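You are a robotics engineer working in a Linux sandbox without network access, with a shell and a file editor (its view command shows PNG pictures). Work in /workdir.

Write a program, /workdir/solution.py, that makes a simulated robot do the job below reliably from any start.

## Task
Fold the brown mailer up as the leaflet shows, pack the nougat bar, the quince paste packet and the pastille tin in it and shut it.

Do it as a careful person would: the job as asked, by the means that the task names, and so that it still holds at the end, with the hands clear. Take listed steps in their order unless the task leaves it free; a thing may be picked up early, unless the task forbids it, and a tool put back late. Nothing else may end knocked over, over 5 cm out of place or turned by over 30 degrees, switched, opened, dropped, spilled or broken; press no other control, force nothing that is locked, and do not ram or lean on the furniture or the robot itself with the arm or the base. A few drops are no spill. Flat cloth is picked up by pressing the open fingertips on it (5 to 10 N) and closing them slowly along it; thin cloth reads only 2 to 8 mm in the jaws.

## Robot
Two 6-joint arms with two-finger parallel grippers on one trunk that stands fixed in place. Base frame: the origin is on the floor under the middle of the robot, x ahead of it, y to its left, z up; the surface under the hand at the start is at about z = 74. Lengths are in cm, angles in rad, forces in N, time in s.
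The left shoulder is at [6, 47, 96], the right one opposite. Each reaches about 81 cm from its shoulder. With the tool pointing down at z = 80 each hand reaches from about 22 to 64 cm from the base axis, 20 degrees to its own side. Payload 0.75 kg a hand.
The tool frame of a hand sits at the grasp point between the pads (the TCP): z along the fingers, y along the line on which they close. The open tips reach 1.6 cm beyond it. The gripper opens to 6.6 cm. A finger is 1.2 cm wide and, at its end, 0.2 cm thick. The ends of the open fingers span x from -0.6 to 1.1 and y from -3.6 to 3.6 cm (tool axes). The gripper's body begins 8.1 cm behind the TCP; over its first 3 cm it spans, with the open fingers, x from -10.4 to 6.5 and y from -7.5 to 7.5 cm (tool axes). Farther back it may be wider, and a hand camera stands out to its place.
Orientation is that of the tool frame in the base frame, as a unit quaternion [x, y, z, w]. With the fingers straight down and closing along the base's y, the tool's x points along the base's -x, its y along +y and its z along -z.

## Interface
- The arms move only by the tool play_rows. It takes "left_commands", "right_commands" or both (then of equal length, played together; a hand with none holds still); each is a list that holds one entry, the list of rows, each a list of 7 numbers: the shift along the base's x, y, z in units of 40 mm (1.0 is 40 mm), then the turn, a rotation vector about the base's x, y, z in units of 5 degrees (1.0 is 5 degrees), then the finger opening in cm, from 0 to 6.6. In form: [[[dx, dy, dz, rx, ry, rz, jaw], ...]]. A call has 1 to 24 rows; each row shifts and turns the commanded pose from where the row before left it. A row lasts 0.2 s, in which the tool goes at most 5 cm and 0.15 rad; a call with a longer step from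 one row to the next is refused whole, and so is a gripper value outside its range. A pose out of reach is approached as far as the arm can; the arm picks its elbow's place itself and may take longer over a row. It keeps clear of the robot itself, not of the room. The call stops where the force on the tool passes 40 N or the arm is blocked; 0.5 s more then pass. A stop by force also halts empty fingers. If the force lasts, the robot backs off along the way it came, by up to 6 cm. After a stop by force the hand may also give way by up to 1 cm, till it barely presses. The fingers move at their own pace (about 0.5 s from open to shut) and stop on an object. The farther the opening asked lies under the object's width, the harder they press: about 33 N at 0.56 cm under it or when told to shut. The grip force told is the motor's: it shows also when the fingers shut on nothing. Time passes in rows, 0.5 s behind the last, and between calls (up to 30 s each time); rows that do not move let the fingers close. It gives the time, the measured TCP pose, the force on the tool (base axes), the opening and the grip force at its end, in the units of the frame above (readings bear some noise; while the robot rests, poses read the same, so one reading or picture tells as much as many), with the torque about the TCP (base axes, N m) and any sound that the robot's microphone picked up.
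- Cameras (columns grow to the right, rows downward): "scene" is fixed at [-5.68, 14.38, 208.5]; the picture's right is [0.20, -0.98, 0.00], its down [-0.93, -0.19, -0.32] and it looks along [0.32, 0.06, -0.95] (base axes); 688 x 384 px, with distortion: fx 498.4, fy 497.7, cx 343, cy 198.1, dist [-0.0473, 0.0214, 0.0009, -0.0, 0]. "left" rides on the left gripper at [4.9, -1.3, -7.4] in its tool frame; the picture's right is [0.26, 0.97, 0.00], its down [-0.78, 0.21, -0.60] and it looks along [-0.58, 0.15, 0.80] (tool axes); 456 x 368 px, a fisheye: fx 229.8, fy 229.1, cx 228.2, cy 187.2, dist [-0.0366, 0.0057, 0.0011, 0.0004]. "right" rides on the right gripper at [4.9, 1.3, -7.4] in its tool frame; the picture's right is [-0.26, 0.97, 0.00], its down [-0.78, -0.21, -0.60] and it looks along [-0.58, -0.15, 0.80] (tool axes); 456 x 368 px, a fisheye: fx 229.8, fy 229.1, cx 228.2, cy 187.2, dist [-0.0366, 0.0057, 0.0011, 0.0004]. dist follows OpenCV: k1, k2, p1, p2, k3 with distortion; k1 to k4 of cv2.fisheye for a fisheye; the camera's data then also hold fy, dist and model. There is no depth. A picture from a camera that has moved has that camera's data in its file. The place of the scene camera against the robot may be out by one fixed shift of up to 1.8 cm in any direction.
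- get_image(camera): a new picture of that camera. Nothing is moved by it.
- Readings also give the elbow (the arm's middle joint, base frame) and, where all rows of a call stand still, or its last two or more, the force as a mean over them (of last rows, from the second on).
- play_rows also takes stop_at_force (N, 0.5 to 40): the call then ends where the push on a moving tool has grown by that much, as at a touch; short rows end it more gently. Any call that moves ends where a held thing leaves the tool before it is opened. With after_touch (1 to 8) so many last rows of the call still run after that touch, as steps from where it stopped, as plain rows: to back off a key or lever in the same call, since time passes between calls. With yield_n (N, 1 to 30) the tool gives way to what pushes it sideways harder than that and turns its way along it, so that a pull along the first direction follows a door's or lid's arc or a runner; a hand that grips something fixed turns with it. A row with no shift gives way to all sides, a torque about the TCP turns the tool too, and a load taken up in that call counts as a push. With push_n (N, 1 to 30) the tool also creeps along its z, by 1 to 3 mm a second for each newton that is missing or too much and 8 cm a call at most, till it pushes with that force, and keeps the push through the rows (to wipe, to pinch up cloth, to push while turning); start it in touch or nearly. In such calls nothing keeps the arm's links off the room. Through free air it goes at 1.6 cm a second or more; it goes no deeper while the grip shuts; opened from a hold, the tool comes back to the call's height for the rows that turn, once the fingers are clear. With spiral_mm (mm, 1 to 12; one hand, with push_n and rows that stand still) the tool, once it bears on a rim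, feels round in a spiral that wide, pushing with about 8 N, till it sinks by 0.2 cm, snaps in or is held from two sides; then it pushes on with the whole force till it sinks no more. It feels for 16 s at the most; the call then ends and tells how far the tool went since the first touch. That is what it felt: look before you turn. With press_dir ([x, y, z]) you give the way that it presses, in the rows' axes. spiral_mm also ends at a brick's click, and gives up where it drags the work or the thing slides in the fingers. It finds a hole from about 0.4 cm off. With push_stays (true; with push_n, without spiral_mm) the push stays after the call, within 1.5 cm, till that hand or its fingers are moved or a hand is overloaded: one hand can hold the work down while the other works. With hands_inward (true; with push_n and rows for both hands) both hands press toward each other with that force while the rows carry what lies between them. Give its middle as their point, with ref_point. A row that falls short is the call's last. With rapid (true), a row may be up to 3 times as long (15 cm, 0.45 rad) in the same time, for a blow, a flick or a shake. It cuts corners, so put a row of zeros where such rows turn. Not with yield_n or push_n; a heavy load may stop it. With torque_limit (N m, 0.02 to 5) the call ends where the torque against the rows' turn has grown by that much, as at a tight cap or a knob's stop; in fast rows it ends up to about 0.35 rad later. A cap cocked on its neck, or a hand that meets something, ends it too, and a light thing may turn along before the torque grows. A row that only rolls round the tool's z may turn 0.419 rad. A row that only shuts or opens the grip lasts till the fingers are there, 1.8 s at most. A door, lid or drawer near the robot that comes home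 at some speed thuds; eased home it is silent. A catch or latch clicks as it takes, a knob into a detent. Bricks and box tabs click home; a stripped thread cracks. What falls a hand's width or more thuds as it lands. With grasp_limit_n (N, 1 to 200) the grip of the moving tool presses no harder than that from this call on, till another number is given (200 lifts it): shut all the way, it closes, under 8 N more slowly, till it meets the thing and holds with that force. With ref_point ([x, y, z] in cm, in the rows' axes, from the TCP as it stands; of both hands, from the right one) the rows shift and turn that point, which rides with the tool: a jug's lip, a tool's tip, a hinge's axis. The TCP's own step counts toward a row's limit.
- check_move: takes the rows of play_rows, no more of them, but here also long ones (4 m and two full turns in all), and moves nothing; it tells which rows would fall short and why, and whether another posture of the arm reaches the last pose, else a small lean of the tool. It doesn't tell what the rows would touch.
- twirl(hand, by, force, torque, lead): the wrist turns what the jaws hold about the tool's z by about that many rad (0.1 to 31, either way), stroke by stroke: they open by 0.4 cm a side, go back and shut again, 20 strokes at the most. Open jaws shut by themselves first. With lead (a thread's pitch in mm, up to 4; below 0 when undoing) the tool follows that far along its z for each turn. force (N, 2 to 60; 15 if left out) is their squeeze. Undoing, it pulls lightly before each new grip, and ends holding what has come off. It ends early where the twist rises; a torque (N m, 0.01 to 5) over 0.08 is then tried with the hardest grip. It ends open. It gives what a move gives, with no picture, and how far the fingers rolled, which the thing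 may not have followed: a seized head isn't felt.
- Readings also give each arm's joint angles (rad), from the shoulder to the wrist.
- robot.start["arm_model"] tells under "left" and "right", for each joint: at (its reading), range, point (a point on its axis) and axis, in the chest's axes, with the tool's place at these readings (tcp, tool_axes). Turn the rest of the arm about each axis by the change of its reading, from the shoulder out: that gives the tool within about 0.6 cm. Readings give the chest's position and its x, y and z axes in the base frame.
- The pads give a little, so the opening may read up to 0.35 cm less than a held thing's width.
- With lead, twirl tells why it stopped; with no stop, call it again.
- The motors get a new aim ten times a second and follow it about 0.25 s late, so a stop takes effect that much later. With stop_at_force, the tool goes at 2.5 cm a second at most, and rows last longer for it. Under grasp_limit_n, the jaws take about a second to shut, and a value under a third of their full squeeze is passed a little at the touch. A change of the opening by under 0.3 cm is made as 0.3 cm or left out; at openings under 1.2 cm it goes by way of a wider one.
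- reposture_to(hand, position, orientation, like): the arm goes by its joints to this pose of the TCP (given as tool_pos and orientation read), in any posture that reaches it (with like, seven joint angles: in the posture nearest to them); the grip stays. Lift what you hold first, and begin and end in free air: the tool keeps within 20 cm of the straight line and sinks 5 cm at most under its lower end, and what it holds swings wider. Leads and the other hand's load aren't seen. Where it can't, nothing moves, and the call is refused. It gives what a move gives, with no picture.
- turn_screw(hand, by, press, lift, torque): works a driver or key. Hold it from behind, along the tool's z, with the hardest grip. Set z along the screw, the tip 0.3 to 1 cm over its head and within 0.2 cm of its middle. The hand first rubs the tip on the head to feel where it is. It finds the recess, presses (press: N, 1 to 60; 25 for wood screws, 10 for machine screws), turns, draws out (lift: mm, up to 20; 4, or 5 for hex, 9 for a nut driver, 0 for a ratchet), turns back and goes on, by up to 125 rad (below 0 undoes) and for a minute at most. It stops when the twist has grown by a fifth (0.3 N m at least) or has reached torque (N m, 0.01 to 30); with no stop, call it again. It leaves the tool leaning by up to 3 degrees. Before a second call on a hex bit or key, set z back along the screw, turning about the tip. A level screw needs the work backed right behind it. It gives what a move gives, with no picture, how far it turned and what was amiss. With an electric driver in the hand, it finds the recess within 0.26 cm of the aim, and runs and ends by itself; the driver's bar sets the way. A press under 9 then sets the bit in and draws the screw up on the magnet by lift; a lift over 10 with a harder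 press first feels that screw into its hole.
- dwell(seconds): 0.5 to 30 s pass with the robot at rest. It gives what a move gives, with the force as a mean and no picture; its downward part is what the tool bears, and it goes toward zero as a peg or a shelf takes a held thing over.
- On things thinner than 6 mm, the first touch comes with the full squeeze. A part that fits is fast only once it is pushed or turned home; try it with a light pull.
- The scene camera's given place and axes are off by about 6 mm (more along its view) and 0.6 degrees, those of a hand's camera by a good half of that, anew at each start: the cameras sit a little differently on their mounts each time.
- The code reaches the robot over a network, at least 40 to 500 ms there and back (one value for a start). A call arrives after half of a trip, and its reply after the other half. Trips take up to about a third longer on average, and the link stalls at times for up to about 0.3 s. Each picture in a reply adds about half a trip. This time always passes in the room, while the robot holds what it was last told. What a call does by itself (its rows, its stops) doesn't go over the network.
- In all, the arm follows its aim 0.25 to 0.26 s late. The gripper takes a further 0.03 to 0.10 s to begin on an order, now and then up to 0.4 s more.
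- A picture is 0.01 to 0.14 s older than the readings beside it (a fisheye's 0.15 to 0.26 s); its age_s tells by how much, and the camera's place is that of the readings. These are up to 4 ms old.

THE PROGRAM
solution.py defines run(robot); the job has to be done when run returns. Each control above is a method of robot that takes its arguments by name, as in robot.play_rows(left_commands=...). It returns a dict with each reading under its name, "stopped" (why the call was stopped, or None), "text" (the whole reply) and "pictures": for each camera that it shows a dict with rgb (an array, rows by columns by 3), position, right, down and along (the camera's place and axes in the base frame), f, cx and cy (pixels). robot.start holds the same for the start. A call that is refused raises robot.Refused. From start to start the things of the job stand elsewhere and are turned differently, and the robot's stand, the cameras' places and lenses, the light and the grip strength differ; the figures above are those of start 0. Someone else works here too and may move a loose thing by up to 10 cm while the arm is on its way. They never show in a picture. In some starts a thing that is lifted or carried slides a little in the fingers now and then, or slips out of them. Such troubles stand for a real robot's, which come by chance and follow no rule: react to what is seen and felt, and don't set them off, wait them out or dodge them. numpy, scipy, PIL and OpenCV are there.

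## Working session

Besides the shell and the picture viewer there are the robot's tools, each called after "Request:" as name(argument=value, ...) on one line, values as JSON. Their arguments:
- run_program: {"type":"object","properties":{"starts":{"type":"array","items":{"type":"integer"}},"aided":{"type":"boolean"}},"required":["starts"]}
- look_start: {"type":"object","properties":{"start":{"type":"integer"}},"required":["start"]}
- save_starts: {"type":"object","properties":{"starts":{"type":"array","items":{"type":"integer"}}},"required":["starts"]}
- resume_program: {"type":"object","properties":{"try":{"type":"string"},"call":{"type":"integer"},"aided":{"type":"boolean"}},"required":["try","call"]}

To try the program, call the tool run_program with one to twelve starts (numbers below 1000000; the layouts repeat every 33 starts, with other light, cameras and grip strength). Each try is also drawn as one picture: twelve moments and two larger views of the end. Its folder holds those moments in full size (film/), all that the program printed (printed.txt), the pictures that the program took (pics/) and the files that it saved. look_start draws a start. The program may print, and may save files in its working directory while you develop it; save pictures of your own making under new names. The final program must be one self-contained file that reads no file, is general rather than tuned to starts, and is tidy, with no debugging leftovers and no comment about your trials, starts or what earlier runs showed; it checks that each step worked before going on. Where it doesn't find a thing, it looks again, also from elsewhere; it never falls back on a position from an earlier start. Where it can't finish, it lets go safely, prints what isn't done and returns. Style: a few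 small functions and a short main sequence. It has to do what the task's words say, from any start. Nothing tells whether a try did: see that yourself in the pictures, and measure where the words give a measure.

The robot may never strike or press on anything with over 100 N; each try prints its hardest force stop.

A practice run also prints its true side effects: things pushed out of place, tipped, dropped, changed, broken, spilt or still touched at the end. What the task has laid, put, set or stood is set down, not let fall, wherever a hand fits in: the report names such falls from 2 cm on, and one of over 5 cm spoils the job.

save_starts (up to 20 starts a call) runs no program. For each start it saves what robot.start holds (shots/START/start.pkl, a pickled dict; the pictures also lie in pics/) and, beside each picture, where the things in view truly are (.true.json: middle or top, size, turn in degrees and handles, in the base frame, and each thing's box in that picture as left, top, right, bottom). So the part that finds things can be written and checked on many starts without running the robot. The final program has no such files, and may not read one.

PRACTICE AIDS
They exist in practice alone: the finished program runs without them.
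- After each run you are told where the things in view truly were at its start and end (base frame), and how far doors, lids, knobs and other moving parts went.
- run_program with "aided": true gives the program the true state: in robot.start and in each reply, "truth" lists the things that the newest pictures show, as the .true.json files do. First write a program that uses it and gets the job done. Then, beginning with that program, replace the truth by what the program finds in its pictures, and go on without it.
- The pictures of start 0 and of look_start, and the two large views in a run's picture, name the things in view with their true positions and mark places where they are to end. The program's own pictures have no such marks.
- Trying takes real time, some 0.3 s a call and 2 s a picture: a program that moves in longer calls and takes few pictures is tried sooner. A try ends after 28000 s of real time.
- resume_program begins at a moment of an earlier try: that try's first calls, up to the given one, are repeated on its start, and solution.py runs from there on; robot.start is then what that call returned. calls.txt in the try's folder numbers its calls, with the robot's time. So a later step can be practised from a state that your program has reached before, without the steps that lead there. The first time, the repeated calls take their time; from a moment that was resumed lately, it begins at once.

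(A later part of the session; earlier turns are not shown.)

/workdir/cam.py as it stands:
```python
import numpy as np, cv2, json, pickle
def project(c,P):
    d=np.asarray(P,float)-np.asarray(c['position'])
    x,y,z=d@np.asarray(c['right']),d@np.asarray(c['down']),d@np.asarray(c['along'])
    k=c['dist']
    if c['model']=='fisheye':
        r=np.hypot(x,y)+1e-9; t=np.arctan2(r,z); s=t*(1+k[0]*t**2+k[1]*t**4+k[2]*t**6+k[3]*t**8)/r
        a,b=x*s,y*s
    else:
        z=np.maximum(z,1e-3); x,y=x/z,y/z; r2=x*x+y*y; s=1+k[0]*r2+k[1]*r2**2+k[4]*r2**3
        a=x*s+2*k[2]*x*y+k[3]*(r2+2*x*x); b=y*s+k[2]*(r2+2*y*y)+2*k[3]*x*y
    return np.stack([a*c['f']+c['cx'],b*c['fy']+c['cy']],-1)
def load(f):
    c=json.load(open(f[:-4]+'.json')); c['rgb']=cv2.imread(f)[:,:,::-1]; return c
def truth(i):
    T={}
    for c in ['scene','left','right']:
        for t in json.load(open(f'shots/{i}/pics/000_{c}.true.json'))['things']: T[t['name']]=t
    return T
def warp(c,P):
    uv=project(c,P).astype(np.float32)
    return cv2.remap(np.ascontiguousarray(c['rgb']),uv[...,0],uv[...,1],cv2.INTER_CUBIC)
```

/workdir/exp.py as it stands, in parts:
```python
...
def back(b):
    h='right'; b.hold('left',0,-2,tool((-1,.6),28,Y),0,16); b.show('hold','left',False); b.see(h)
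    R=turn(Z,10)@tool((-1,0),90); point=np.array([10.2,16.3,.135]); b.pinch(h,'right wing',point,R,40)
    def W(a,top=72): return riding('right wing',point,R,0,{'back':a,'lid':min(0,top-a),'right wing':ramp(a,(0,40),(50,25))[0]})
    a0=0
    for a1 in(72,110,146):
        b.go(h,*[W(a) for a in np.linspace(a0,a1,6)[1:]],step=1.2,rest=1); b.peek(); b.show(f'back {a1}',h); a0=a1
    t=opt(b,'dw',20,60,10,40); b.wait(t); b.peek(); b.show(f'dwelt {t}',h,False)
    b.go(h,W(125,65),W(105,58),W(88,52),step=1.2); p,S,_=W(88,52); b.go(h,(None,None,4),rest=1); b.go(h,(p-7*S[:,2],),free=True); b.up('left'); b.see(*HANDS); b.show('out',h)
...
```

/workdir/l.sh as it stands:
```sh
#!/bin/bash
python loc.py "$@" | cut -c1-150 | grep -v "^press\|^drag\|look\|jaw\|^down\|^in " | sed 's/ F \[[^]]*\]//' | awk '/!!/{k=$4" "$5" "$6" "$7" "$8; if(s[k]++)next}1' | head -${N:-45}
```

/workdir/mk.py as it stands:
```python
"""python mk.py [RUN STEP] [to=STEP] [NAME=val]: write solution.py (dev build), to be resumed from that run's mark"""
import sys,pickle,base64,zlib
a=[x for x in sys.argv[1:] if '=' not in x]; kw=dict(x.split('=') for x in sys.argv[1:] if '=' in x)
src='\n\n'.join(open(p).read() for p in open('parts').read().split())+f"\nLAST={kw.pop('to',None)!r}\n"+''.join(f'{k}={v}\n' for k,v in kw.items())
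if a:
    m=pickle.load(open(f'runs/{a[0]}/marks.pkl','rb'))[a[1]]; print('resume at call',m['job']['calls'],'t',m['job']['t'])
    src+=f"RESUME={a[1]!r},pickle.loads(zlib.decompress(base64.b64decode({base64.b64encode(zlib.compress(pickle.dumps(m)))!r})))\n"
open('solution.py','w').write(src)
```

```bash
cd /workdir && cat tmp/exp_021.py; cat loc.py; cat lg.sh
```

```text
FLAT={**dict.fromkeys(CREASES,0.0),'pose':np.zeros(4)}
def ramp(a,*knots): return [np.interp(a,[k[0] for k in knots],[k[i] for k in knots]) for i in range(1,len(knots[0]))]
def riding(panel,point,R,jaw,angles):
    S,t=fold({**FLAT,**angles})[panel]; return S@point+t,S@R,jaw
class Job(devify(Hands)):
    bias=np.zeros(4)
    def see(s,*cams):
        if not LOCAL: s.picture('scene')
        s.cheat(); n=s.look(*cams); d=s.x['pose']-s.pose()-s.bias; print('  look',n,d[[0,1,3]])
        if np.abs(d[:2]).max()>.6 or abs(d[3])>2.5: s.x['pose']=s.pose()+s.bias; print('  LOST')
    def peek(s):
        if not LOCAL: s.view('scene')
    def both(s,make,**how): return s.move({h:s.placed(h,make(h)) for h in HANDS},**how)
    def drag(s,goal):
        R=tool((-1,0.35),18); s.move({h:[(*w,0) for w in s.swing(h,*s.placed(h,[((14,0,7),R)])[0][:2])] for h in HANDS},step=4,angle=.14,free=True)
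        s.both(lambda h:[((14,0,0.5),)],free=True,rest=1); s.both(lambda h:[(None,)],rest=6,push_n=4,press_dir=[0,0,-1]); s.show('press','left',False)
        start=s.x['pose']; path={h:[] for h in HANDS}
        for t in np.linspace(0,1,6)[1:]:
            s.x['pose']=start+t*(goal-start)
            for h in HANDS: path[h]+=s.placed(h,[((14,0,0.35),R)])
        s.move(path,step=1.2,rest=1,push_n=3,press_dir=[0,0,-1]); s.show('dragged','left'); s.show('dragged','right',False)
        s.both(lambda h:[((14,0,4),)],step=1,free=True); s.both(lambda h:[((15,0,10),None,6.6)],free=True); s.see(*HANDS)
    def scoop(s,h,hinge,out,L,lean,name,to,variants):
        arm=s.arm[h]
        for n,(tilt,N,P) in enumerate(variants):
            R=lean(tilt); W=lambda r,z,jaw=6.6:finger(np.r_[np.add(hinge,r*out[:2]),z],R,jaw,out)
            if n==0: s.fly(h,W(L+1,6),W(L+.6,1.5)); s.see(h)
            s.go(h,W(L+.55,1.2),W(L+.55,.3),step=.8,free=True); s.go(h,(None,),rest=3,push_n=2,press_dir=-Z); s.show(f'down {tilt,N,P}',h,False)
            p=s.aim(h); s.go(h,(p-P*Z,),(None,None,4.4),rest=2); s.peek(); s.view(h); s.show('on',h,False); s.go(h,(None,None,0),rest=3,grasp_limit_n=N); s.show('in',h,False); print('   jaw',arm.opening)
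            if arm.opening>1:
                H=polar(L,to)[1]; up=lambda z:(p+z*Z-out*(L-np.sqrt(L*L-max(0,z-.3)**2)),)
                s.go(h,*[up(z) for z in np.linspace(-.1,1.5,8)]); s.peek(); s.show('rise',h,False); print('   jaw',arm.opening)
                if arm.opening>.3: s.go(h,*[up(z) for z in np.linspace(1.5,H+.3,7)[1:]]); s.peek(); s.show('rise',h); print('   jaw',arm.opening)
            p=s.aim(h); s.go(h,(p+.5*out+.5*Z,None,6.6),W(L+1.3,max(3,p[2])),W(L+1.3,1.8),step=1.2,free=True,grasp_limit_n=200); s.see(h); s.show('off',h,False); A=s.ang()
            if A[name]+(A[h+' top']+2*A[h+' outer'] if 'inner' in name else 0)>9: return
        raise Failed('scoop')
VAR=[(8,2,.1),(8,4,.1),(12,3,.2),(8,3,.3),(8,6,.1),(12,4,.3)]
def variants(b,k=0):
    i=b.__dict__.setdefault('seed',int(abs(b.bias[3])*1e4))+k; return [VAR[(i+j)%len(VAR)] for j in range(4)]
def place(b):
    print('calib',b.calibrate(),b.x['pose']-b.pose(),np.degrees(b.x['left joints']),np.degrees(b.x['right joints'])); b.bias=b.x['pose']-b.pose()
    shift(b,39,2,-88)
def shift(b,x,y=0,yaw=-91.):
    goal=np.array([x,y,74,yaw])
    for _ in range(3):
        d=np.abs(b.x['pose']-goal)
        if d[0]<.8 and d[1]<1.5 and d[3]<3: break
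        b.drag(goal)
def stand(b,h,u,v,R,jaw=6.6,force=16):
    b.hold(h,u,v,R,jaw,force); b.show('hold',h,False); R0=b.arm[h].pose()[1]
    def say(t): S=b.axes(h).T@b.arm[h].pose()[1]; print('  ',t,'level',np.degrees(S[2,1]).round(2),'z',b.at(h)[2].round(3),'F',b.arm[h].force@b.axes(h),'T',np.round(b.last[h+'_torque']@b.axes(h),2) if not LOCAL else '')
    say('pressed')
    if not LOCAL:
        if globals().get('ROCK'):
            for a in(4,2,0,-2,-4,-2,0,2,4,0): b.go(h,(None,turn(R[:,0],a)@R),rest=4,push_n=force,press_dir=-Z,lead=False); say(f'rock {a}')
        for _ in range(2): b.go(h,(None,),rest=8,push_n=force,press_dir=-Z,yield_n=2,push_stays=True); say('yield')
def front(b):
    h='right'; U=5.5; b.hold('left',1,2.3,tool((-1,0),33,-Y),0,17); b.show('hold','left',False)
    b.scoop(h,(U,-5.65),-Y,6.45,lambda t:tool((0,1),t,-X),'front',38,variants(b))
    def W(a):
        r,low,tilt,pitch,jaw=ramp(a,(20,6.45,1.2,8,0,6.6),(45,6.45,1.2,14,0,6.6),(70,5.6,.3,20,5,5),(110,5,0,20,15,3),(150,5,0,15,20,3),(190,5,0,10,20,3)); p=polar(r,a)+polar(.135,a-90)-[0,low]
        return finger((U,-5.65-p[0],p[1]+.135),turn(Y,pitch)@tool((0,1),tilt,-X),jaw,-Y)
    a0=20; b.go(h,finger((U,-13,1.0),tool((0,1),8,-X),6.6,-Y),free=True)
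    for a1 in(95,125,138,'dwell',70):
        if a1=='dwell': b.note(b.robot.dwell(seconds=20)); b.peek(); b.show('dwelt',h); continue
        b.go(h,*[W(a) for a in np.linspace(a0,a1,9)],step=1.2,rest=1,free=a1==95); b.peek(); b.show(f'front {a1}',h); a0=a1
    b.up(h); b.up('left'); b.see(*HANDS); b.show('out',h)
def lid_pose(back,u=7,jaw=None,off=0):
    v,lid,rise,pitch,gap=ramp(back,(0,16.5,0,30,-3,6.6),(20,16.5,3,28,8,6.6),(55,15.5,4,20,18,4),(85,15,4,10,25,3))
    R=turn(Z,pitch)@tool((-1,0),90,Y); jaw=gap if jaw is None else jaw; A={'back':back,'lid':lid}
    p=riding('right wing',np.array([u,v,0]),R,0,{**A,'right wing':rise})[0]; S=fold({**FLAT,**A,'right wing':rise})['right wing'][0]; R=S@R
    return p-off*R[:,2]+S[:,2]*(jaw+.27)/2,R,jaw
def wing(b):
    h='right'; shift(b,35,3,-97); b.hold('left',3,17.5,tool((-1,.5),32),0,10); b.show('hold','left',False)
    b.scoop(h,(8.25,18.6),X,5.65,lambda t:tool((-1,0),t+4),'right wing',33,variants(b,1))
def carry(b,h,a0,*to,u=7):
    for a1 in to:
        b.go(h,*[lid_pose(a,u) for a in np.linspace(a0,a1,6)[1:]],step=1.2,rest=1); b.peek(); b.show(f'back {a1}',h); a0=a1
def back(b):
    h='right'; b.up('left',(3,-4,12)); b.hold('left',2,-1.9,tool((-1,0),24,Y),0,15); b.show('hold','left',False)
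    R=lid_pose(0)[1]; W=lambda u,z:finger((u,16.5,z),R,6.6,X)
    b.go(h,((17,17,9),),free=True); b.fly(h,W(17,6),W(15,1.5)); b.see(h); b.go(h,W(14.8,.7),step=1,free=True); b.go(h,W(10.6,.6),step=.8); b.show('under',h)
    carry(b,h,0,42,u=10.4); b.go(h,lid_pose(20,10.4),W(10.4,1.3),W(7,1.3),step=1.2); b.peek(); b.show('deeper',h); carry(b,h,12,55,88,38)
def behind(a,off=0):
    u,r,gap,*d=ramp(a,(35,6.3,8.8,.9,.84,.25,.48),(90,6.3,8.3,.55,.76,.35,.55),(120,5,7.5,.45,.55,.3,.78),(140,3,6,.3,.35,.2,.9),(160,3,5.5,.2,.3,.1,.95))
    p=polar(r,a)+polar(gap,a-90); d=unit(d); return np.array([u,5.65+p[0],.135+p[1]])+off*d,frame(-d,np.cross(-d,-Y)),0
def over(b):
    h='right'; b.go(h,lid_pose(38,7,5),lid_pose(38,7,5,9),free=True); b.up('left',(0,-1,10)); b.see(h); stand(b,'left',19,0,tool((-1,0),28,-X))
    a0=b.x['back']-8; p,R,_=behind(a0); b.fly(h,(p+(11,2,2),R,0),(p+(8,0,0),)); b.go(h,(p,),step=1.5,free=True); b.show('behind',h)
    for a1 in(90,120,138,148,'dwell',70):
        if a1=='dwell': b.note(b.robot.dwell(seconds=20)); b.peek(); b.show('dwelt',h); continue
        b.go(h,*[behind(a) for a in np.linspace(a0,a1,6)[1:]],step=1.2,rest=1); b.peek(); b.show(f'back {a1}',h); a0=a1
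    b.go(h,(behind(70)[0]+(10,0,2),),free=True); b.up('left'); b.see(*HANDS); b.show('out',h)
def ears(b,h,ws=(1,-1)):
    for w in ws:
        R=tool((-1,0),52)
        def W(a,z=2.2): p=polar(3.6,a)+polar(.7,a-90)*(1 if a<60 else .5); return (9+p[0],w*(5.65-p[1]),z),R,0
        b.fly(h,((19,w*8.5,7),R,0),((16.5,w*8.5,2.5),)); b.go(h,((12.6,w*8.2,2.2),),free=True); a0=0
        for a1 in(60,110,150):
            b.go(h,*[W(a) for a in np.linspace(a0,a1,6)],step=.8,rest=1); b.show(f'ear {a1}',h,at=(5,0,3),zoom=1.4); a0=a1
        b.go(h,*[W(a) for a in(120,90)],((14,w*2.5,2.5),),((19,w*2.5,6),),step=1.2); b.see(h); b.show('out',h,at=(5,0,3),zoom=1.4)
def rears(b): b.hold('left',2,0,tool((-1,.2),30,Y)); ears(b,'right')
def side(b,h):
    b.scoop(h,(16.3,0),X,6.62,lambda t:tool((-1,0),t),h+' inner',60,variants(b,2))
def tips(P,Q):
    d=np.subtract(Q,P); return (P[0]+d[0]/2,0,P[1]+d[1]/2),tool((-1,0),np.degrees(np.arctan2(-d[1],d[0]))),np.hypot(*d)
ROLL=[((19,2.3),(19.9,1.1)),((16.3,5.2),(17.9,2.1)),((12.6,7.4),(14.1,3.3)),((10,8.1),(11.7,4.2)),((7.2,8.4),(10.1,4.9)),((5.4,6.6),(9.7,4.6)),((5.6,4.3),(9.7,3.4)),((6.9,3),(9.6,2.8)),((8,2.6),(9.5,2.6))]
def roll(b,h):
    kw=dict(eye=(9,-24,26),at=(10*SIDE[h],0,4),zoom=1.3)
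    b.go(h,tips((25,4),(25.9,2.8)),tips((23,2.2),(23.9,1)),step=1,free=True)
    for P,Q in ROLL: b.go(h,tips(P,Q),step=.5); b.show('roll',h,**kw)
    b.go(h,(None,None,0),rest=4); b.show('pinch',h,**kw); print('opening',b.arm[h].opening)
    b.go(h,(None,None,4),rest=2); b.show('open',h,**kw); b.up(h); b.view(h); b.view('scene'); b.show('out',h)
STEPS=[('place',place),('front',front),('wing',wing),('back',back),('over',over),('rears',rears),('rside',lambda b:side(b,'right')),('rroll',lambda b:roll(b,'right'))]
class Start(Job):
    def __init__(s,robot): super().__init__(robot); s.x['pose']=s.pose()
def run(robot): play(Start,robot,STEPS)
"""python loc.py START [x,y,yaw|-] [par=val ...] [at=STEP to=STEP]: build and run on my stand-in"""
import sim,sys,time,os,traceback,pickle
PARTS=open('parts').read().split(); src='\n\n'.join(open(p).read() for p in PARTS); open('build.py','w').write(src)
def val(v):
    try: return eval(v,{},{})
    except Exception: return v
a=sys.argv[1:]; pose=eval(a[1]) if len(a)>1 and a[1]!='-' else None; par={k:val(v) for k,v in(x.split('=') for x in a[2:])}
r=sim.Robot(int(a[0]),par,pose); r.key=f"/workdir/tmp/ck_{par.get('ck',a[0])}_"; os.chdir('tmp'); G={'ECHO':par.get('echo',1),'PAR':par,'LAST':par.get('to')}; t=time.time()
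if 'at' in par: G['RESUME']=par['at'],r.load(par['at'])
try: exec(compile(src,'/workdir/build.py','exec'),G); G['run'](r)
except Exception: traceback.print_exc()
print('real',round(time.time()-t),'calls',r.n,'hardest',round(r.hard))
if r.film: r.film=r.film[par.get('f0',0):][:30]; r.save(par.get('out','a')+'.png',6)
#!/bin/bash
d=${1:-$(ls -d runs/* | tail -1)}; echo $d; cut -c1-${2:-170} $d/log.txt | grep -v "^press\|^dragged\|  look"
```

View /workdir/start0/pics/000_scene.png

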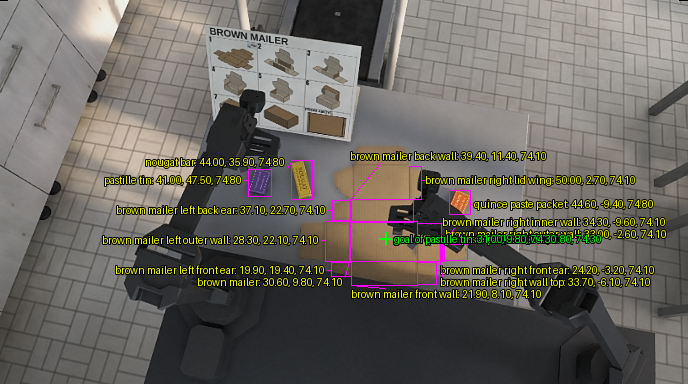

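```bash
cd /workdir && cat sim.py | head -200
```

```text
"""My own MuJoCo stand-in for the robot and the mailer (guessed physics), to debug paths before a real try."""
import os; os.environ['OPENBLAS_NUM_THREADS']='1'; os.environ['OMP_NUM_THREADS']='1'
import pickle,sys,copy,time,numpy as np,mujoco,cv2
from scipy.spatial.transform import Rotation as Rot
from cam import truth
G={}; exec(open('/workdir/motion.py').read(),G); exec(open('/workdir/vision.py').read(),G)
Arm,PANELS,CREASES,TIP,JOINTS,turn,frame=(G[k] for k in 'Arm PANELS CREASES TIP JOINTS turn frame'.split())
KP=np.array([350,265,227,60,60,30.]); FR=KP*G['SLACK']; HANDS=('left','right')
GOODS={'nougat bar':(.06,'.75 .62 .12'),'quince paste packet':(.05,'.9 .4 .16'),'pastille tin':(.05,'.36 .24 .6')}
PAR=dict(my=0.8,fric=.1,rho=0.045,top=178,mu=0.45,muf=1.0,neg=-120,roll=100)
f=lambda a,s=1:' '.join(f'{v*s:.6g}' for v in np.ravel(a))
quat=lambda R:f(np.roll(Rot.from_matrix(R).as_quat(),1))
def xml(start,T,par):
    A='';B='';ACT='';EQ=''
    for sg in(-1,1):
        A+=f'<mesh name="fin{sg}" vertex="{f([(x,sg*y,z) for z,xs,ys in((1.6,(-.15,.95),(0,.15)),(-3.4,(-1.8,1.9),(.4,2.5)),(-5,(-2.3,2.9),(.5,2.9)),(-8.1,(-3.2,2.5),(.8,3.6))) for x in xs for y in ys],.01)}"/>'
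    for h in HANDS:
        a=Arm(start,h); s=''; tcp=a.tip0-a.R0@TIP; prev=np.zeros(3); col='contype="2" conaffinity="1" rgba=".2 .2 .21 1" mass="0" margin="0"'
        for j in range(6):
            s+=f'<body pos="{f(a.points[j]-prev,.01)}" gravcomp="1"><inertial pos="0 0 0" mass=".4" diaginertia=".002 .002 .002"/><joint name="{h}{j}" axis="{f(a.axes[j])}" ref="{a.q0[j]}" armature="{KP[j]*6e-4}" damping="{KP[j]*.1}" frictionloss="{FR[j]}" solreffriction=".004 1" solimpfriction=".999 .9999 .001"/>'; prev=a.points[j]
            if j in(1,3,4): s+=f'<geom name="{h} link{j}" type="capsule" size=".03" fromto="{f(a.points[j-(j==3)]-prev,.01)} {f(a.points[j+1]-prev,.01)}" {col}/>'
            ACT+=f'<position name="{h}{j}" joint="{h}{j}" kp="{KP[j]}"/>'
        s+=f'<body name="{h}" pos="{f(tcp-prev,.01)}" quat="{quat(a.R0)}" gravcomp="1"><geom name="{h} rail" type="box" size=".02 .074 .014" pos="-.008 0 -.095" {col}/><geom name="{h} motor" type="box" size=".028 .03 .03" pos="0 0 -.125" {col}/><geom name="{h} d405" type="box" size=".04 .022 .016" pos="-.064 0 -.098" {col}/><geom name="{h} eye" type="box" size=".017 .02 .014" pos=".048 {.013*(1 if h=="right" else -1)} -.095" {col} group="3"/>'
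        for sg in(-1,1):
            s+=f'<body gravcomp="1"><inertial pos="0 0 0" mass=".05" diaginertia="1e-4 1e-4 1e-4"/><joint name="{h}f{sg}" type="slide" axis="0 {sg} 0" armature=".5" damping="150" range="-.001 .034"/><geom name="{h} finger{sg}" type="mesh" mesh="fin{sg}" {col} friction="{par["muf"]}" condim="4"/></body>'
        EQ+=f'<joint joint1="{h}f1" joint2="{h}f-1" solref=".003 1" solimp=".99 .999 .001"/>'; ACT+=f'<position name="{h}f" joint="{h}f1" kp="23000" forcerange="-66 66"/>'
        B+=s+'</body>'*7
    def panel(n,origin):
        nonlocal A
        p,o=PANELS[n]; here=np.array([*o[0],.135]) if p else np.zeros(3); area=cv2.contourArea(o.astype(np.float32)); L=np.linalg.norm(o[1]-o[0]); MY=par['my']*L/100; K=MY/.26
        attr=f'name="{n}" mass="{area*par["rho"]/1000}" rgba=".68 .56 .39 1" friction="{par["mu"]}" contype="1" conaffinity="1"'
        if len(o)==4 and 'inner' not in n or n=='tuck': g=f'<geom type="box" pos="{f(np.r_[(o.max(0)+o.min(0))/2,.135]-here,.01)}" size="{f(np.r_[(o.max(0)-o.min(0))/2,.135],.01)}" {attr} {"group=%r"%"3" if n=="tuck" else ""}/>'
        else: g=f'<geom type="mesh" mesh="{n}" {attr}/>'
        A+=f'<mesh name="{n}" vertex="{f([np.r_[q,w]-here for q in o for w in(0,.27)],.01)}"/>'
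        if n=='tuck': g+='<geom type="mesh" mesh="tuck" contype="0" conaffinity="0" mass="0" rgba=".68 .56 .39 1"/>'
        kids=''.join(panel(c,here) for c in PANELS if PANELS[c][0]==n)
        if not p: return g+kids
        hi=par['roll'] if n.endswith((' top',' inner')) else par['top']
        return f'<body name="{n}" pos="{f(here-origin,.01)}"><joint name="{n}" axis="{f([*(o[1]-o[0]),0])}" stiffness="{K}" damping="{MY*.06}" armature="1e-5" frictionloss="{MY*par["fric"]}" solreffriction=".004 1" solimpfriction=".9999 .9999 .001" range="{f(np.radians([par["neg"],hi]))}" solreflimit=".004 1" solimplimit=".99 .999 .001"/>{g}{kids}</body>'
    m=T['brown mailer']; B+=f'<body name="base" pos="{f([*m["centre"][:2],74],.01)}" quat="{quat(turn([0,0,1],m["yaw"]))}"><freejoint name="base"/>{panel("base",None)}</body>'
    for s,sg in(('left',-1),('right',1)): EQ+=f'<connect name="{s} tab" site1="{s} a" site2="{s} b" active="false" solref=".02 1"/>'; B=B.replace(f'<joint name="{s} inner"',f'<site name="{s} a" pos="{sg*.0642} {-sg*.054} 0"/><joint name="{s} inner"').replace('<freejoint name="base"/>',f'<freejoint name="base"/><site name="{s} b" pos="{sg*.0867} 0 .00225"/>')
    for n,(ms,c) in GOODS.items():
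        t=T[n]; B+=f'<body name="{n}" pos="{f(t["centre"],.01)}" quat="{quat(turn([0,0,1],t["yaw"]))}"><freejoint name="{n}"/><geom name="{n}" type="box" size="{f(t["size"],.005)}" mass="{ms}" rgba="{c} 1" friction=".5" contype="1" conaffinity="1"/></body>'
    return f'''<mujoco><compiler angle="radian"/><option timestep=".001" integrator="implicitfast" cone="elliptic" impratio="10"/><default><geom solref=".003 1" solimp=".98 .999 .001" friction=".3"/></default><asset>{A}</asset><worldbody>
    <geom name="table" type="plane" size="2 2 .1" pos="0 0 .74" rgba=".58 .58 .6 1" contype="1" conaffinity="1"/><geom name="platform" type="box" size=".2 .6 .03" pos="-.04 0 .803" rgba=".18 .18 .19 1" contype="0" conaffinity="0"/>{B}</worldbody><equality>{EQ}</equality><actuator>{ACT}</actuator></mujoco>'''
RAYS={}
def rays(c):
    key=(c['model'],c['f'],c['cx'])
    if key not in RAYS:
        H,W=c['rgb'].shape[:2]; u,v=np.meshgrid(np.arange(W),np.arange(H)); K=np.array([[c['f'],0,c['cx']],[0,c['fy'],c['cy']],[0,0,1]])
        if c['model']=='fisheye':
            a,b=(u-c['cx'])/c['f'],(v-c['cy'])/c['fy']; r=np.hypot(a,b)+1e-9; t=r.copy(); k=c['dist']
            for _ in range(8): t=r/np.polyval([k[3],k[2],k[1],k[0],1],t*t)
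            RAYS[key]=np.dstack([a/r*np.sin(t),b/r*np.sin(t),np.cos(t)]),r<1.0
        else:
            p=cv2.undistortPoints(np.dstack([u,v]).reshape(-1,1,2).astype(float),K,np.array(c['dist'])).reshape(H,W,2); RAYS[key]=np.dstack([p,0*u+1]),u>=0
    return RAYS[key]
class Robot:
    class Refused(Exception): pass
    def __init__(s,i,par={},pose=None,seed=0,pics=True):
        st=pickle.load(open(f'/workdir/shots/{i%33}/start.pkl','rb')); T=truth(i%33); s.par={**PAR,**par}; s.rng=r=np.random.default_rng(i+seed)
        for n in GOODS: T.setdefault(n,dict(truth(0)[n],centre=[60,-20,74.8]))
        if pose:
            T['brown mailer'].update(centre=[pose[0],pose[1],74.1],yaw=pose[2])
            for n,c in zip(GOODS,((30,52),(28,-45),(42,50))): T[n].update(centre=[*c,74.8])
        s.m=m=mujoco.MjModel.from_xml_string(xml(st,T,s.par)); s.d=d=mujoco.MjData(m); s.arm={h:Arm(st,h) for h in HANDS}; s.st=st; s.pics=pics
        s.qi={h:[m.joint(f'{h}{j}').qposadr[0] for j in range(6)] for h in HANDS}; s.ci=np.array([m.joint(n).qposadr[0] for n in CREASES]); s.ji=np.array([m.joint(n).id for n in CREASES]); s.K0=m.jnt_stiffness[s.ji].copy(); s.top=np.array([np.zeros(len(CREASES)),np.full(len(CREASES),.26)])
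        s.zero={h:r.normal(size=6)*np.radians([.4,.2,.3,.6,1.5,.8]) for h in HANDS}; s.mount={h:r.normal(size=3)*[.3,.22,.4] for h in HANDS}; s.scene=r.normal(size=6)*[.7,.7,.7,.006,.006,.006]
        s.cmd={};s.qc={};s.jaw={};s.cam={};s.stay={h:None for h in HANDS}; s.film=[]; s.warned=set(); s.n=0; s.hard=0
        for h,a in s.arm.items():
            s.qc[h]=a.q.copy(); p,R,_=a.fk(a.q); s.cmd[h]=(p-R@TIP,R); s.jaw[h]=6.6; d.qpos[s.qi[h]]=a.q+s.zero[h]
            for sg in(-1,1): d.joint(f'{h}f{sg}').qpos=.033
            c=st['pictures'][h]; s.cam[h]=(c['position']-s.cmd[h][0])@R,R.T@np.array([c[k] for k in('right','down','along')]).T
        s.run(.3); s.start={**st,**s.rep(),'pictures':{c:s.picture(c) for c in('left','right','scene')}}
    def store(s,name,mark):
        d=s.d; pickle.dump((mark,{k:getattr(d,k).copy() for k in('qpos','qvel','ctrl','eq_active','qacc_warmstart')},d.time,s.top,s.cmd,s.qc,s.jaw),open(s.key+name+'.pkl','wb'))
    def load(s,name):
        mark,D,s.d.time,s.top,s.cmd,s.qc,s.jaw=pickle.load(open(s.key+name+'.pkl','rb'))
        for k,v in D.items(): getattr(s.d,k)[:]=v
        s.crease(); mujoco.mj_forward(s.m,s.d); return mark
    def crease(s):
        q=s.d.qpos[s.ci]; ref,lim=s.top; y=abs(q-ref)>lim; lim[y]=np.maximum(lim,abs(q)*.42+.14)[y]; ref[y]=np.clip(ref,q-lim,q+lim)[y]
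        lo=np.maximum(.26,abs(q)*.33+.14); y=(abs(q-ref)>lo)&(abs(q-ref)>.7*lim); ref[y]+=(np.sign(q-ref)*(abs(q-ref)-lo)*.01/7)[y]
        s.m.qpos_spring[s.ci]=ref; s.m.jnt_stiffness[s.ji]=s.K0*.26/lim*(1+.1*(lim-.26))
    def q(s,h): return s.d.qpos[s.qi[h]]-s.zero[h]
    def force(s,h,real=False):
        p,R,J=s.arm[h].fk(s.q(h)); J=J.copy(); J[:3]=(J[:3]+np.cross(J[3:].T,-R@TIP).T)/100
        tau=s.d.qfrc_constraint[s.qi[h]]
        tau=np.sign(tau)*np.maximum(abs(tau)-FR*1.05,0)+(0 if real else .7*np.clip(tau,-FR,FR))
        return np.linalg.solve(J@J.T+np.diag([0,0,0,1,1,1])*1e-3+1e-6*np.eye(6),J@tau)[:3]
    def run(s,t):
        m,d=s.m,s.d
        for _ in range(round(t/.02)):
            for h in HANDS:
                i=m.actuator(f'{h}0').id; goal=s.qc[h]+s.zero[h]; d.ctrl[i:i+6]=goal if d.time==0 else d.ctrl[i:i+6]+(goal-d.ctrl[i:i+6])*.17
                j=(s.jaw[h]-.56*(s.jaw[h]<.05))/200; d.ctrl[i+6]=j if d.time==0 else d.ctrl[i+6]+np.clip(j-d.ctrl[i+6],-.0014,.0014)
                if s.jaw[h]<.05 and d.joint(f'{h}f1').qpos[0]<.0002: d.ctrl[i+6]=0
            mujoco.mj_step(m,d,10); s.crease(); mujoco.mj_step(m,d,10); s.crease()
            for side in HANDS:
                e=m.equality(side+' tab').id
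                if not d.eq_active[e] and np.linalg.norm(d.site(side+' a').xpos-d.site(side+' b').xpos)<.003: d.eq_active[e]=1; s.sound+=' a click'
        for c in d.contact:
            a,b=sorted([m.geom(c.geom1).name,m.geom(c.geom2).name],key=lambda n:not n.endswith(('rail','motor','d405','eye','link1','link3','link4')))
            if a.endswith(('rail','motor','d405','eye','link1','link3','link4')) and c.dist<0: s.warn(f'{a} touches {b}')
    sound=''; trace=None
    def touch(s,prefix):
        out={}; w=np.zeros(6); b=s.d.body('base'); B=b.xmat.reshape(3,3)
        for i,c in enumerate(s.d.contact):
            n=[s.m.geom(c.geom1).name,s.m.geom(c.geom2).name]
            for k in(0,1):
                if n[k].startswith(prefix):
                    mujoco.mj_contactForce(s.m,s.d,i,w); F=(c.frame.reshape(3,3).T@w[:3])*(1 if k==0 else -1); o=out.setdefault(n[1-k],[np.zeros(3),None]); o[0]+=F@B; o[1]=((c.pos-b.xpos)*100)@B
        return ' '.join(f'{n}:{F.round(1)}@{p.round(2)}' for n,(F,p) in out.items())
    def warn(s,w):
        if (w,s.n//3) not in s.warned: s.warned.add((w,s.n//3)); print(f'   !! call {s.n}: {w}')
    def clear(s):
        m=s.m; P=lambda h:[m.geom(f'{h} {n}').id for n in('rail','motor','d405','eye','finger1','finger-1','link3','link4')]
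        for A,B,w in((P('left'),P('right'),'hands'),(P('left')+P('right'),[m.geom('platform').id],'platform')):
            x,a,b=min((mujoco.mj_geomDistance(m,s.d,a,b,.04,None),a,b) for a in A for b in B)
            if x<.03: s.warn(f'near {m.geom(a).name} / {m.geom(b).name} {int(x*100)}')
    def aim(s,h,p,R):
        a=s.arm[h]; q,miss=a.ik(p+R@TIP,R,s.qc[h])
        if miss>.1 or not a.allows(q): s.warn(f'{h} out of reach {q.round(2)}'); return False
        if abs(q-s.qc[h]).max()>.25: s.warn(f'{h} fast joints {q.round(2)}')
        s.qc[h]=q; s.cmd[h]=(p,R); return True
    def play_rows(s,left_commands=None,right_commands=None,push_n=None,press_dir=None,push_stays=False,grasp_limit_n=None,**kw):
        rows={h:r[0] for h,r in zip(HANDS,(left_commands,right_commands)) if r}; s.n+=1; s.sound=''; stopped=None; text=''
        for h in rows:
            s.stay[h]=None
            if grasp_limit_n: s.m.actuator(f'{h}f').forcerange[0]=-2*min(33,grasp_limit_n)
        def creep(h):
            R=s.cmd[h][1]; w=np.array(press_dir if press_dir is not None else R[:,2],float); w/=np.linalg.norm(w); F=-s.force(h,True)@w
            return w*(max(.16,push_n*.02) if abs(F)<.5 else np.clip((push_n-F)*.02,-.25,.25)),F
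        for _ in range(30 if push_n else 0):
            c={h:creep(h) for h in rows}
            if all(F>.7*push_n for _,F in c.values()): break
            for h in rows: s.aim(h,s.cmd[h][0]+c[h][0],s.cmd[h][1])
            s.run(.1)
        for k in range(len(next(iter(rows.values())))):
            for half in range(2):
                for h,r in rows.items():
                    row=np.array(r[k]); p,R=s.cmd[h]; p=p+row[:3]*2; s.jaw[h]=row[6]; assert np.linalg.norm(row[:3])<=1.2501 and np.linalg.norm(row[3:6])*5<=8.6
                    if push_n: p=p+creep(h)[0]
                    if not s.aim(h,p,Rot.from_rotvec(np.radians(row[3:6])*2.5).as_matrix()@R): text='out of reach'
                s.run(.1)
                if s.trace and half: s.trace(s)
            s.clear(); F=max(np.linalg.norm(s.force(h)) for h in rows); s.hard=max(s.hard,F)
            if F>40: stopped=f'force in row {k}'; s.warn(stopped)
            if stopped or text:
                for h in (HANDS if stopped else rows): s.qc[h]=s.q(h); p,R,_=s.arm[h].fk(s.qc[h]); s.cmd[h]=(p-R@TIP,R)
                break
        s.run(.8); return s.rep(stopped,text+s.sound)
    def dwell(s,seconds): s.run(seconds); return s.rep()
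    def truth(s):
        d=s.d; out=[]
        for n,name in [('base','brown mailer')]+[(n,n) for n in GOODS]:
            b=d.body(n); R=b.xmat.reshape(3,3); out.append(dict(name=name,centre=[round(float(v),1) for v in b.xpos*100+R[:,2]*.135*(n=='base')],yaw=np.degrees(np.arctan2(R[1,0],R[0,0])),tilt=np.degrees(np.arccos(min(1,R[2,2])))))
        for n in CREASES:
            name={'front':'front wall','back':'back wall','tuck':'tuck flap'}.get(n,n).replace('outer','outer wall').replace(' top',' wall top').replace('inner','inner wall').replace('wing','lid wing')
            out.append(dict(name='brown mailer '+name,now=float(np.degrees(d.joint(n).qpos[0]))))
        return out
    def rep(s,stopped=None,text=''):
        r=dict(time_s=round(s.d.time,1),text=text,stopped=stopped,truth=s.truth(),pictures={})
        for h,a in s.arm.items():
            p,R,_=a.fk(s.q(h)); q=np.zeros(7); q[JOINTS]=s.q(h); o=s.d.joint(f'{h}f1').qpos[0]*200
            r.update({h+'_tool_pos':p-R@TIP,h+'_orientation':Rot.from_matrix(R).as_quat(),h+'_joint angles':q.round(3),h+'_opening':round(max(0,o),2),h+'_force':s.force(h),h+'_grasp_force':min(33,max(0,(o-s.jaw[h])*59))})
        return r
    def render(s,eye,D,groups=(1,1,1,0,0,0)):
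        H,W=D.shape[:2]; n=H*W; g=np.zeros(n,np.int32); dist=np.zeros(n); nm=np.zeros(3*n)
        mujoco.mj_multiRay(s.m,s.d,np.array(eye)/100,np.ascontiguousarray(D).ravel(),np.array(groups,np.uint8),True,-1,g,dist,nm,n,5.)
        nm=nm.reshape(n,3); L=np.array([.35,-.45,.82]); shade=.62+.2*nm[:,2]+.28*np.maximum(nm@L,0)
        return (np.where(g[:,None]<0,.7,s.m.geom_rgba[g,:3]*shade[:,None])*255).reshape(H,W,3)
    def picture(s,name):
        c=dict(s.st['pictures'][name]); D,ok=rays(c)
        if name=='scene': eye=np.array(c['position'])+s.scene[:3]; A=Rot.from_rotvec(s.scene[3:]).as_matrix()@np.array([c[k] for k in('right','down','along')]).T
        else:
            p,R,_=s.arm[name].fk(s.q(name)); c['position']=p-R@TIP+R@s.cam[name][0]; c['right'],c['down'],c['along']=(R@s.cam[name][1]).T
            b=s.d.body(name); R=b.xmat.reshape(3,3); eye=b.xpos*100+R@(s.cam[name][0]+s.mount[name]+[0,0,.0]); A=R@s.cam[name][1]
        c['rgb']=(s.render(eye,D@A.T)*ok[...,None]+s.rng.normal(size=D.shape)*2).clip(0,255).astype(np.uint8); return c
    def get_image(s,camera): s.n+=1; s.run(.2); return {**s.rep(),'pictures':{camera:s.picture(camera)}}
    def snap(s,tag,eye=(38,-34,30),at=(5,0,6),zoom=1.0):
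        b=s.d.body('base'); R=b.xmat.reshape(3,3); B=turn([0,0,1],np.degrees(np.arctan2(R[1,0],R[0,0]))); z=B@(np.array(at)-eye); z=z/np.linalg.norm(z); x=np.cross(z,[0,0,1]); x/=np.linalg.norm(x)
        u,v=np.meshgrid(np.linspace(-.4,.4,300)/zoom,np.linspace(-.32,.32,240)/zoom); im=s.render(b.xpos*100+B@eye,z+u[...,None]*x+v[...,None]*np.cross(z,x),(1,1,1,1,0,0))
        im=im.clip(0,255).astype(np.uint8); im[cv2.Canny(im,12,30)>0]//=2; im=np.ascontiguousarray(im[:,:,::-1]); cv2.putText(im,tag[:34],(3,12),0,.42,(0,0,160),1); s.film.append(im)
    def save(s,path,cols=5):
        F=s.film+[s.film[0]*0]*(-len(s.film)%cols); cv2.imwrite(path,np.vstack([np.hstack(F[k:k+cols]) for k in range(0,len(F),cols)]))
if __name__=='__main__':
    t=time.time(); r=Robot(0,pose=(35,0,-90)); print(time.time()-t); t=time.time(); r.run(5); print(time.time()-t); r.snap('a'); print(time.time()-t)
    cv2.imwrite('tmp/a.png',np.hstack([r.start['pictures']['right']['rgb'][:,:,::-1],r.start['pictures']['scene']['rgb'][:368,:,::-1],cv2.resize(r.film[0],(460,368))])); print(r.truth()[:6])
```

```bash
cd /workdir && sed -i "s/b.hold('left',0,-2,tool((-1,.6),28,Y),0,16)/b.hold('left',1.5,-2.0,tool((-1,.25),22,Y),0,16)/" exp.py && time N=80 ./l.sh 6 - at=back
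```

```text
== back call 81 t 142.5
hold l [ 1.2 -1.8  0.4] e [-0.3  0.2  0. ] box[ 0.9 -0.  -1.8] F=87 Rw=32
under r [ 8.  16.4  3.1] e [-0. -0.  0.] box[-0.  -0.  -0.4] F=87 Rw=32
pinch r [ 9.7 16.3  1.3] e [-0.   0.  -0.1] box[-0.  -0.  -0.1] F=87 B=2 lid=-3 Rw=38
back 72 r [ 9.8  8.2 10.6] e [-0.2  0.1  0. ] box[0.1 0.1 0.4] F=87 B=71 lid=2 Rw=29
back 110 r [10.   4.4 10.8] e [-0.1  0.5  0.4] box[0.1 0.1 1.7] F=87 B=102 lid=-29 Rw=28
   !! call 13: left eye touches lid
back 146 r [ 9.9  3.3 10.5] e [-0.1  2.5  2.6] box[ 0.2 -0.   2.6] F=87 B=108 lid=-33 Rw=28
dwelt 10 r [9.7 1.6 9.5] e [-0.4  0.8  1.5] box[ 0.4 -0.3  8. ] F=84 B=116 lid=-43 Rw=22
   !! call 14: left rail touches left front ear
out r [15.8  8.4 13.3] e [-0.2  0.   0.2] box[0. 0. 0.] F=84 B=64 lid=-20 Rw=31
== end call 103 t 189.6
time 189.6
real 23 calls 21 hardest 34
real	0m25.042s
user	0m24.605s
sys	0m0.207s
```

View /workdir/tmp/a.png

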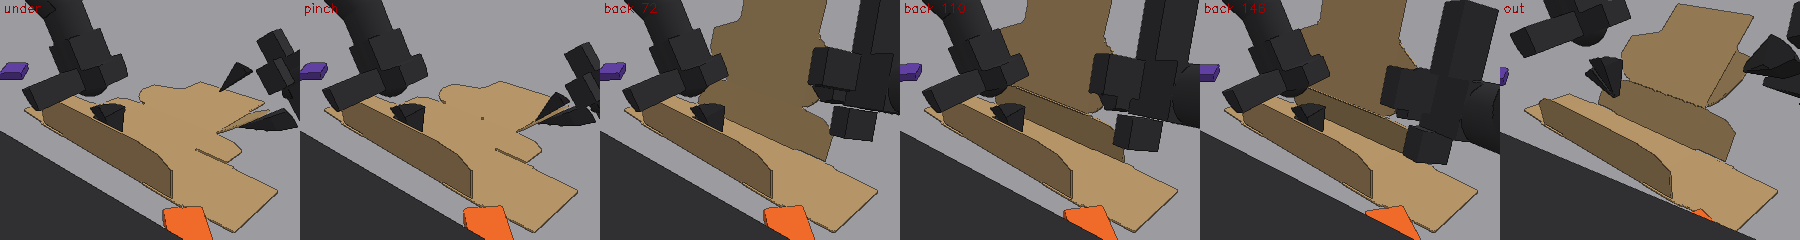

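```bash
cd /workdir && sed -i "s/b.hold('left',1.5,-2.0,tool((-1,.25),22,Y),0,16)/b.hold('left',0,-2.6,tool((-.6,1),20,Y),0,16)/" exp.py && time N=80 ./l.sh 6 - at=back
```

```text
== back call 81 t 142.5
   !! call 3: near left d405 / platform 2
hold l [-0.3 -2.4  0.5] e [-0.3  0.2  0. ] box[ 0.9 -0.1 -1.8] F=78 Rw=32
under r [ 8.  16.4  3.1] e [-0. -0.  0.] box[ 0.  -0.  -0.6] F=78 Rw=32
pinch r [ 9.7 16.3  1.3] e [-0.   0.  -0.1] box[ 0.   0.1 -0.3] F=78 B=2 lid=-3 Rw=38
back 72 r [ 9.8  8.2 10.6] e [-0.2  0.1  0. ] box[0.  0.1 0.1] F=77 B=71 lid=2 Rw=29
back 110 r [10.   4.4 10.8] e [-0.   0.5  0.4] box[0.1 0.2 1.1] F=77 B=103 lid=-30 Rw=28
back 146 r [9.8 1.1 8.7] e [-0.3  0.3  0.7] box[0.1 0.1 0.9] F=77 B=138 lid=-66 Rw=28
dwelt 10 r [9.7 0.9 8.5] e [-0.3  0.2  0.5] box[0.1 0.1 1.8] F=77 B=138 lid=-66 Rw=27
out r [16.   6.9 13.3] e [-0.2  0.   0.2] box[ 0.   0.1 -0.1] F=77 B=82 lid=-35 Rw=28
== end call 102 t 187.8
time 187.8
real 17 calls 20 hardest 29
real	0m18.676s
user	0m18.409s
sys	0m0.134s
```

View /workdir/tmp/a.png

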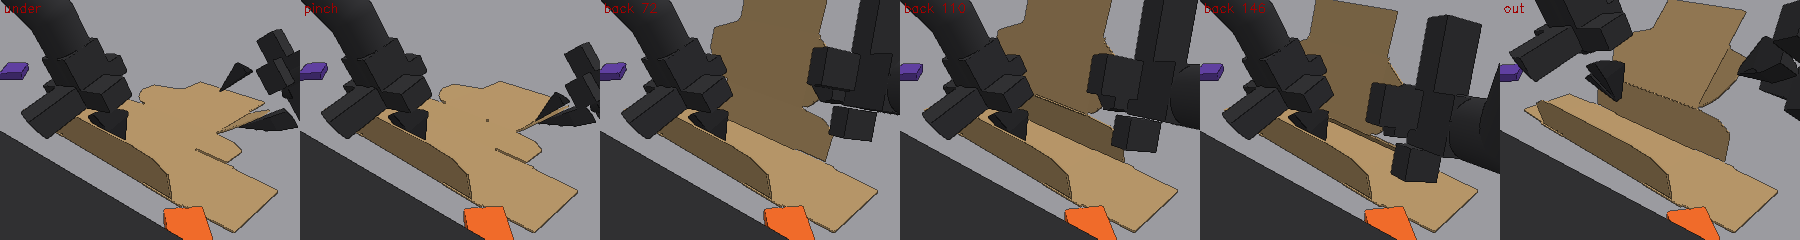

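```bash
cd /workdir && sed -i "s/b.hold('left',0,-2.6,tool((-.6,1),20,Y),0,16)/b.hold('left',0,-2.4,tool((-.6,1),15,Y),0,16)/" exp.py && time N=80 ./l.sh 6 - at=back && python mk.py STOPS=5
```

```text
== back call 81 t 142.5
hold l [-0.2 -2.2  0.5] e [-0.2  0.2  0. ] box[ 1.  -0.1 -1.8] F=86 Rw=32
under r [ 8.  16.4  3.1] e [-0. -0.  0.] box[-0.   0.  -0.5] F=86 Rw=32
   !! call 10: near left d405 / platform 0
pinch r [ 9.7 16.3  1.3] e [-0.   0.  -0.1] box[-0.   0.  -0.3] F=86 B=2 lid=-3 Rw=38
back 72 r [ 9.8  8.3 10.6] e [-0.2  0.1  0. ] box[-0.   0.1  0.2] F=86 B=71 lid=2 Rw=29
back 110 r [10.   4.4 10.8] e [-0.   0.5  0.3] box[0.1 0.2 1.2] F=86 B=103 lid=-30 Rw=28
back 146 r [9.8 1.1 8.7] e [-0.3  0.3  0.7] box[0.1 0.1 1.1] F=86 B=138 lid=-66 Rw=28
dwelt 10 r [9.7 0.9 8.5] e [-0.3  0.2  0.5] box[0.1 0.1 2. ] F=86 B=138 lid=-66 Rw=27
out r [16.   6.9 13.3] e [-0.2  0.   0.2] box[ 0.  -0.  -0.1] F=86 B=83 lid=-35 Rw=28
== end call 103 t 188.8
time 188.8
real 14 calls 21 hardest 29
real	0m15.437s
user	0m15.105s
sys	0m0.168s
```

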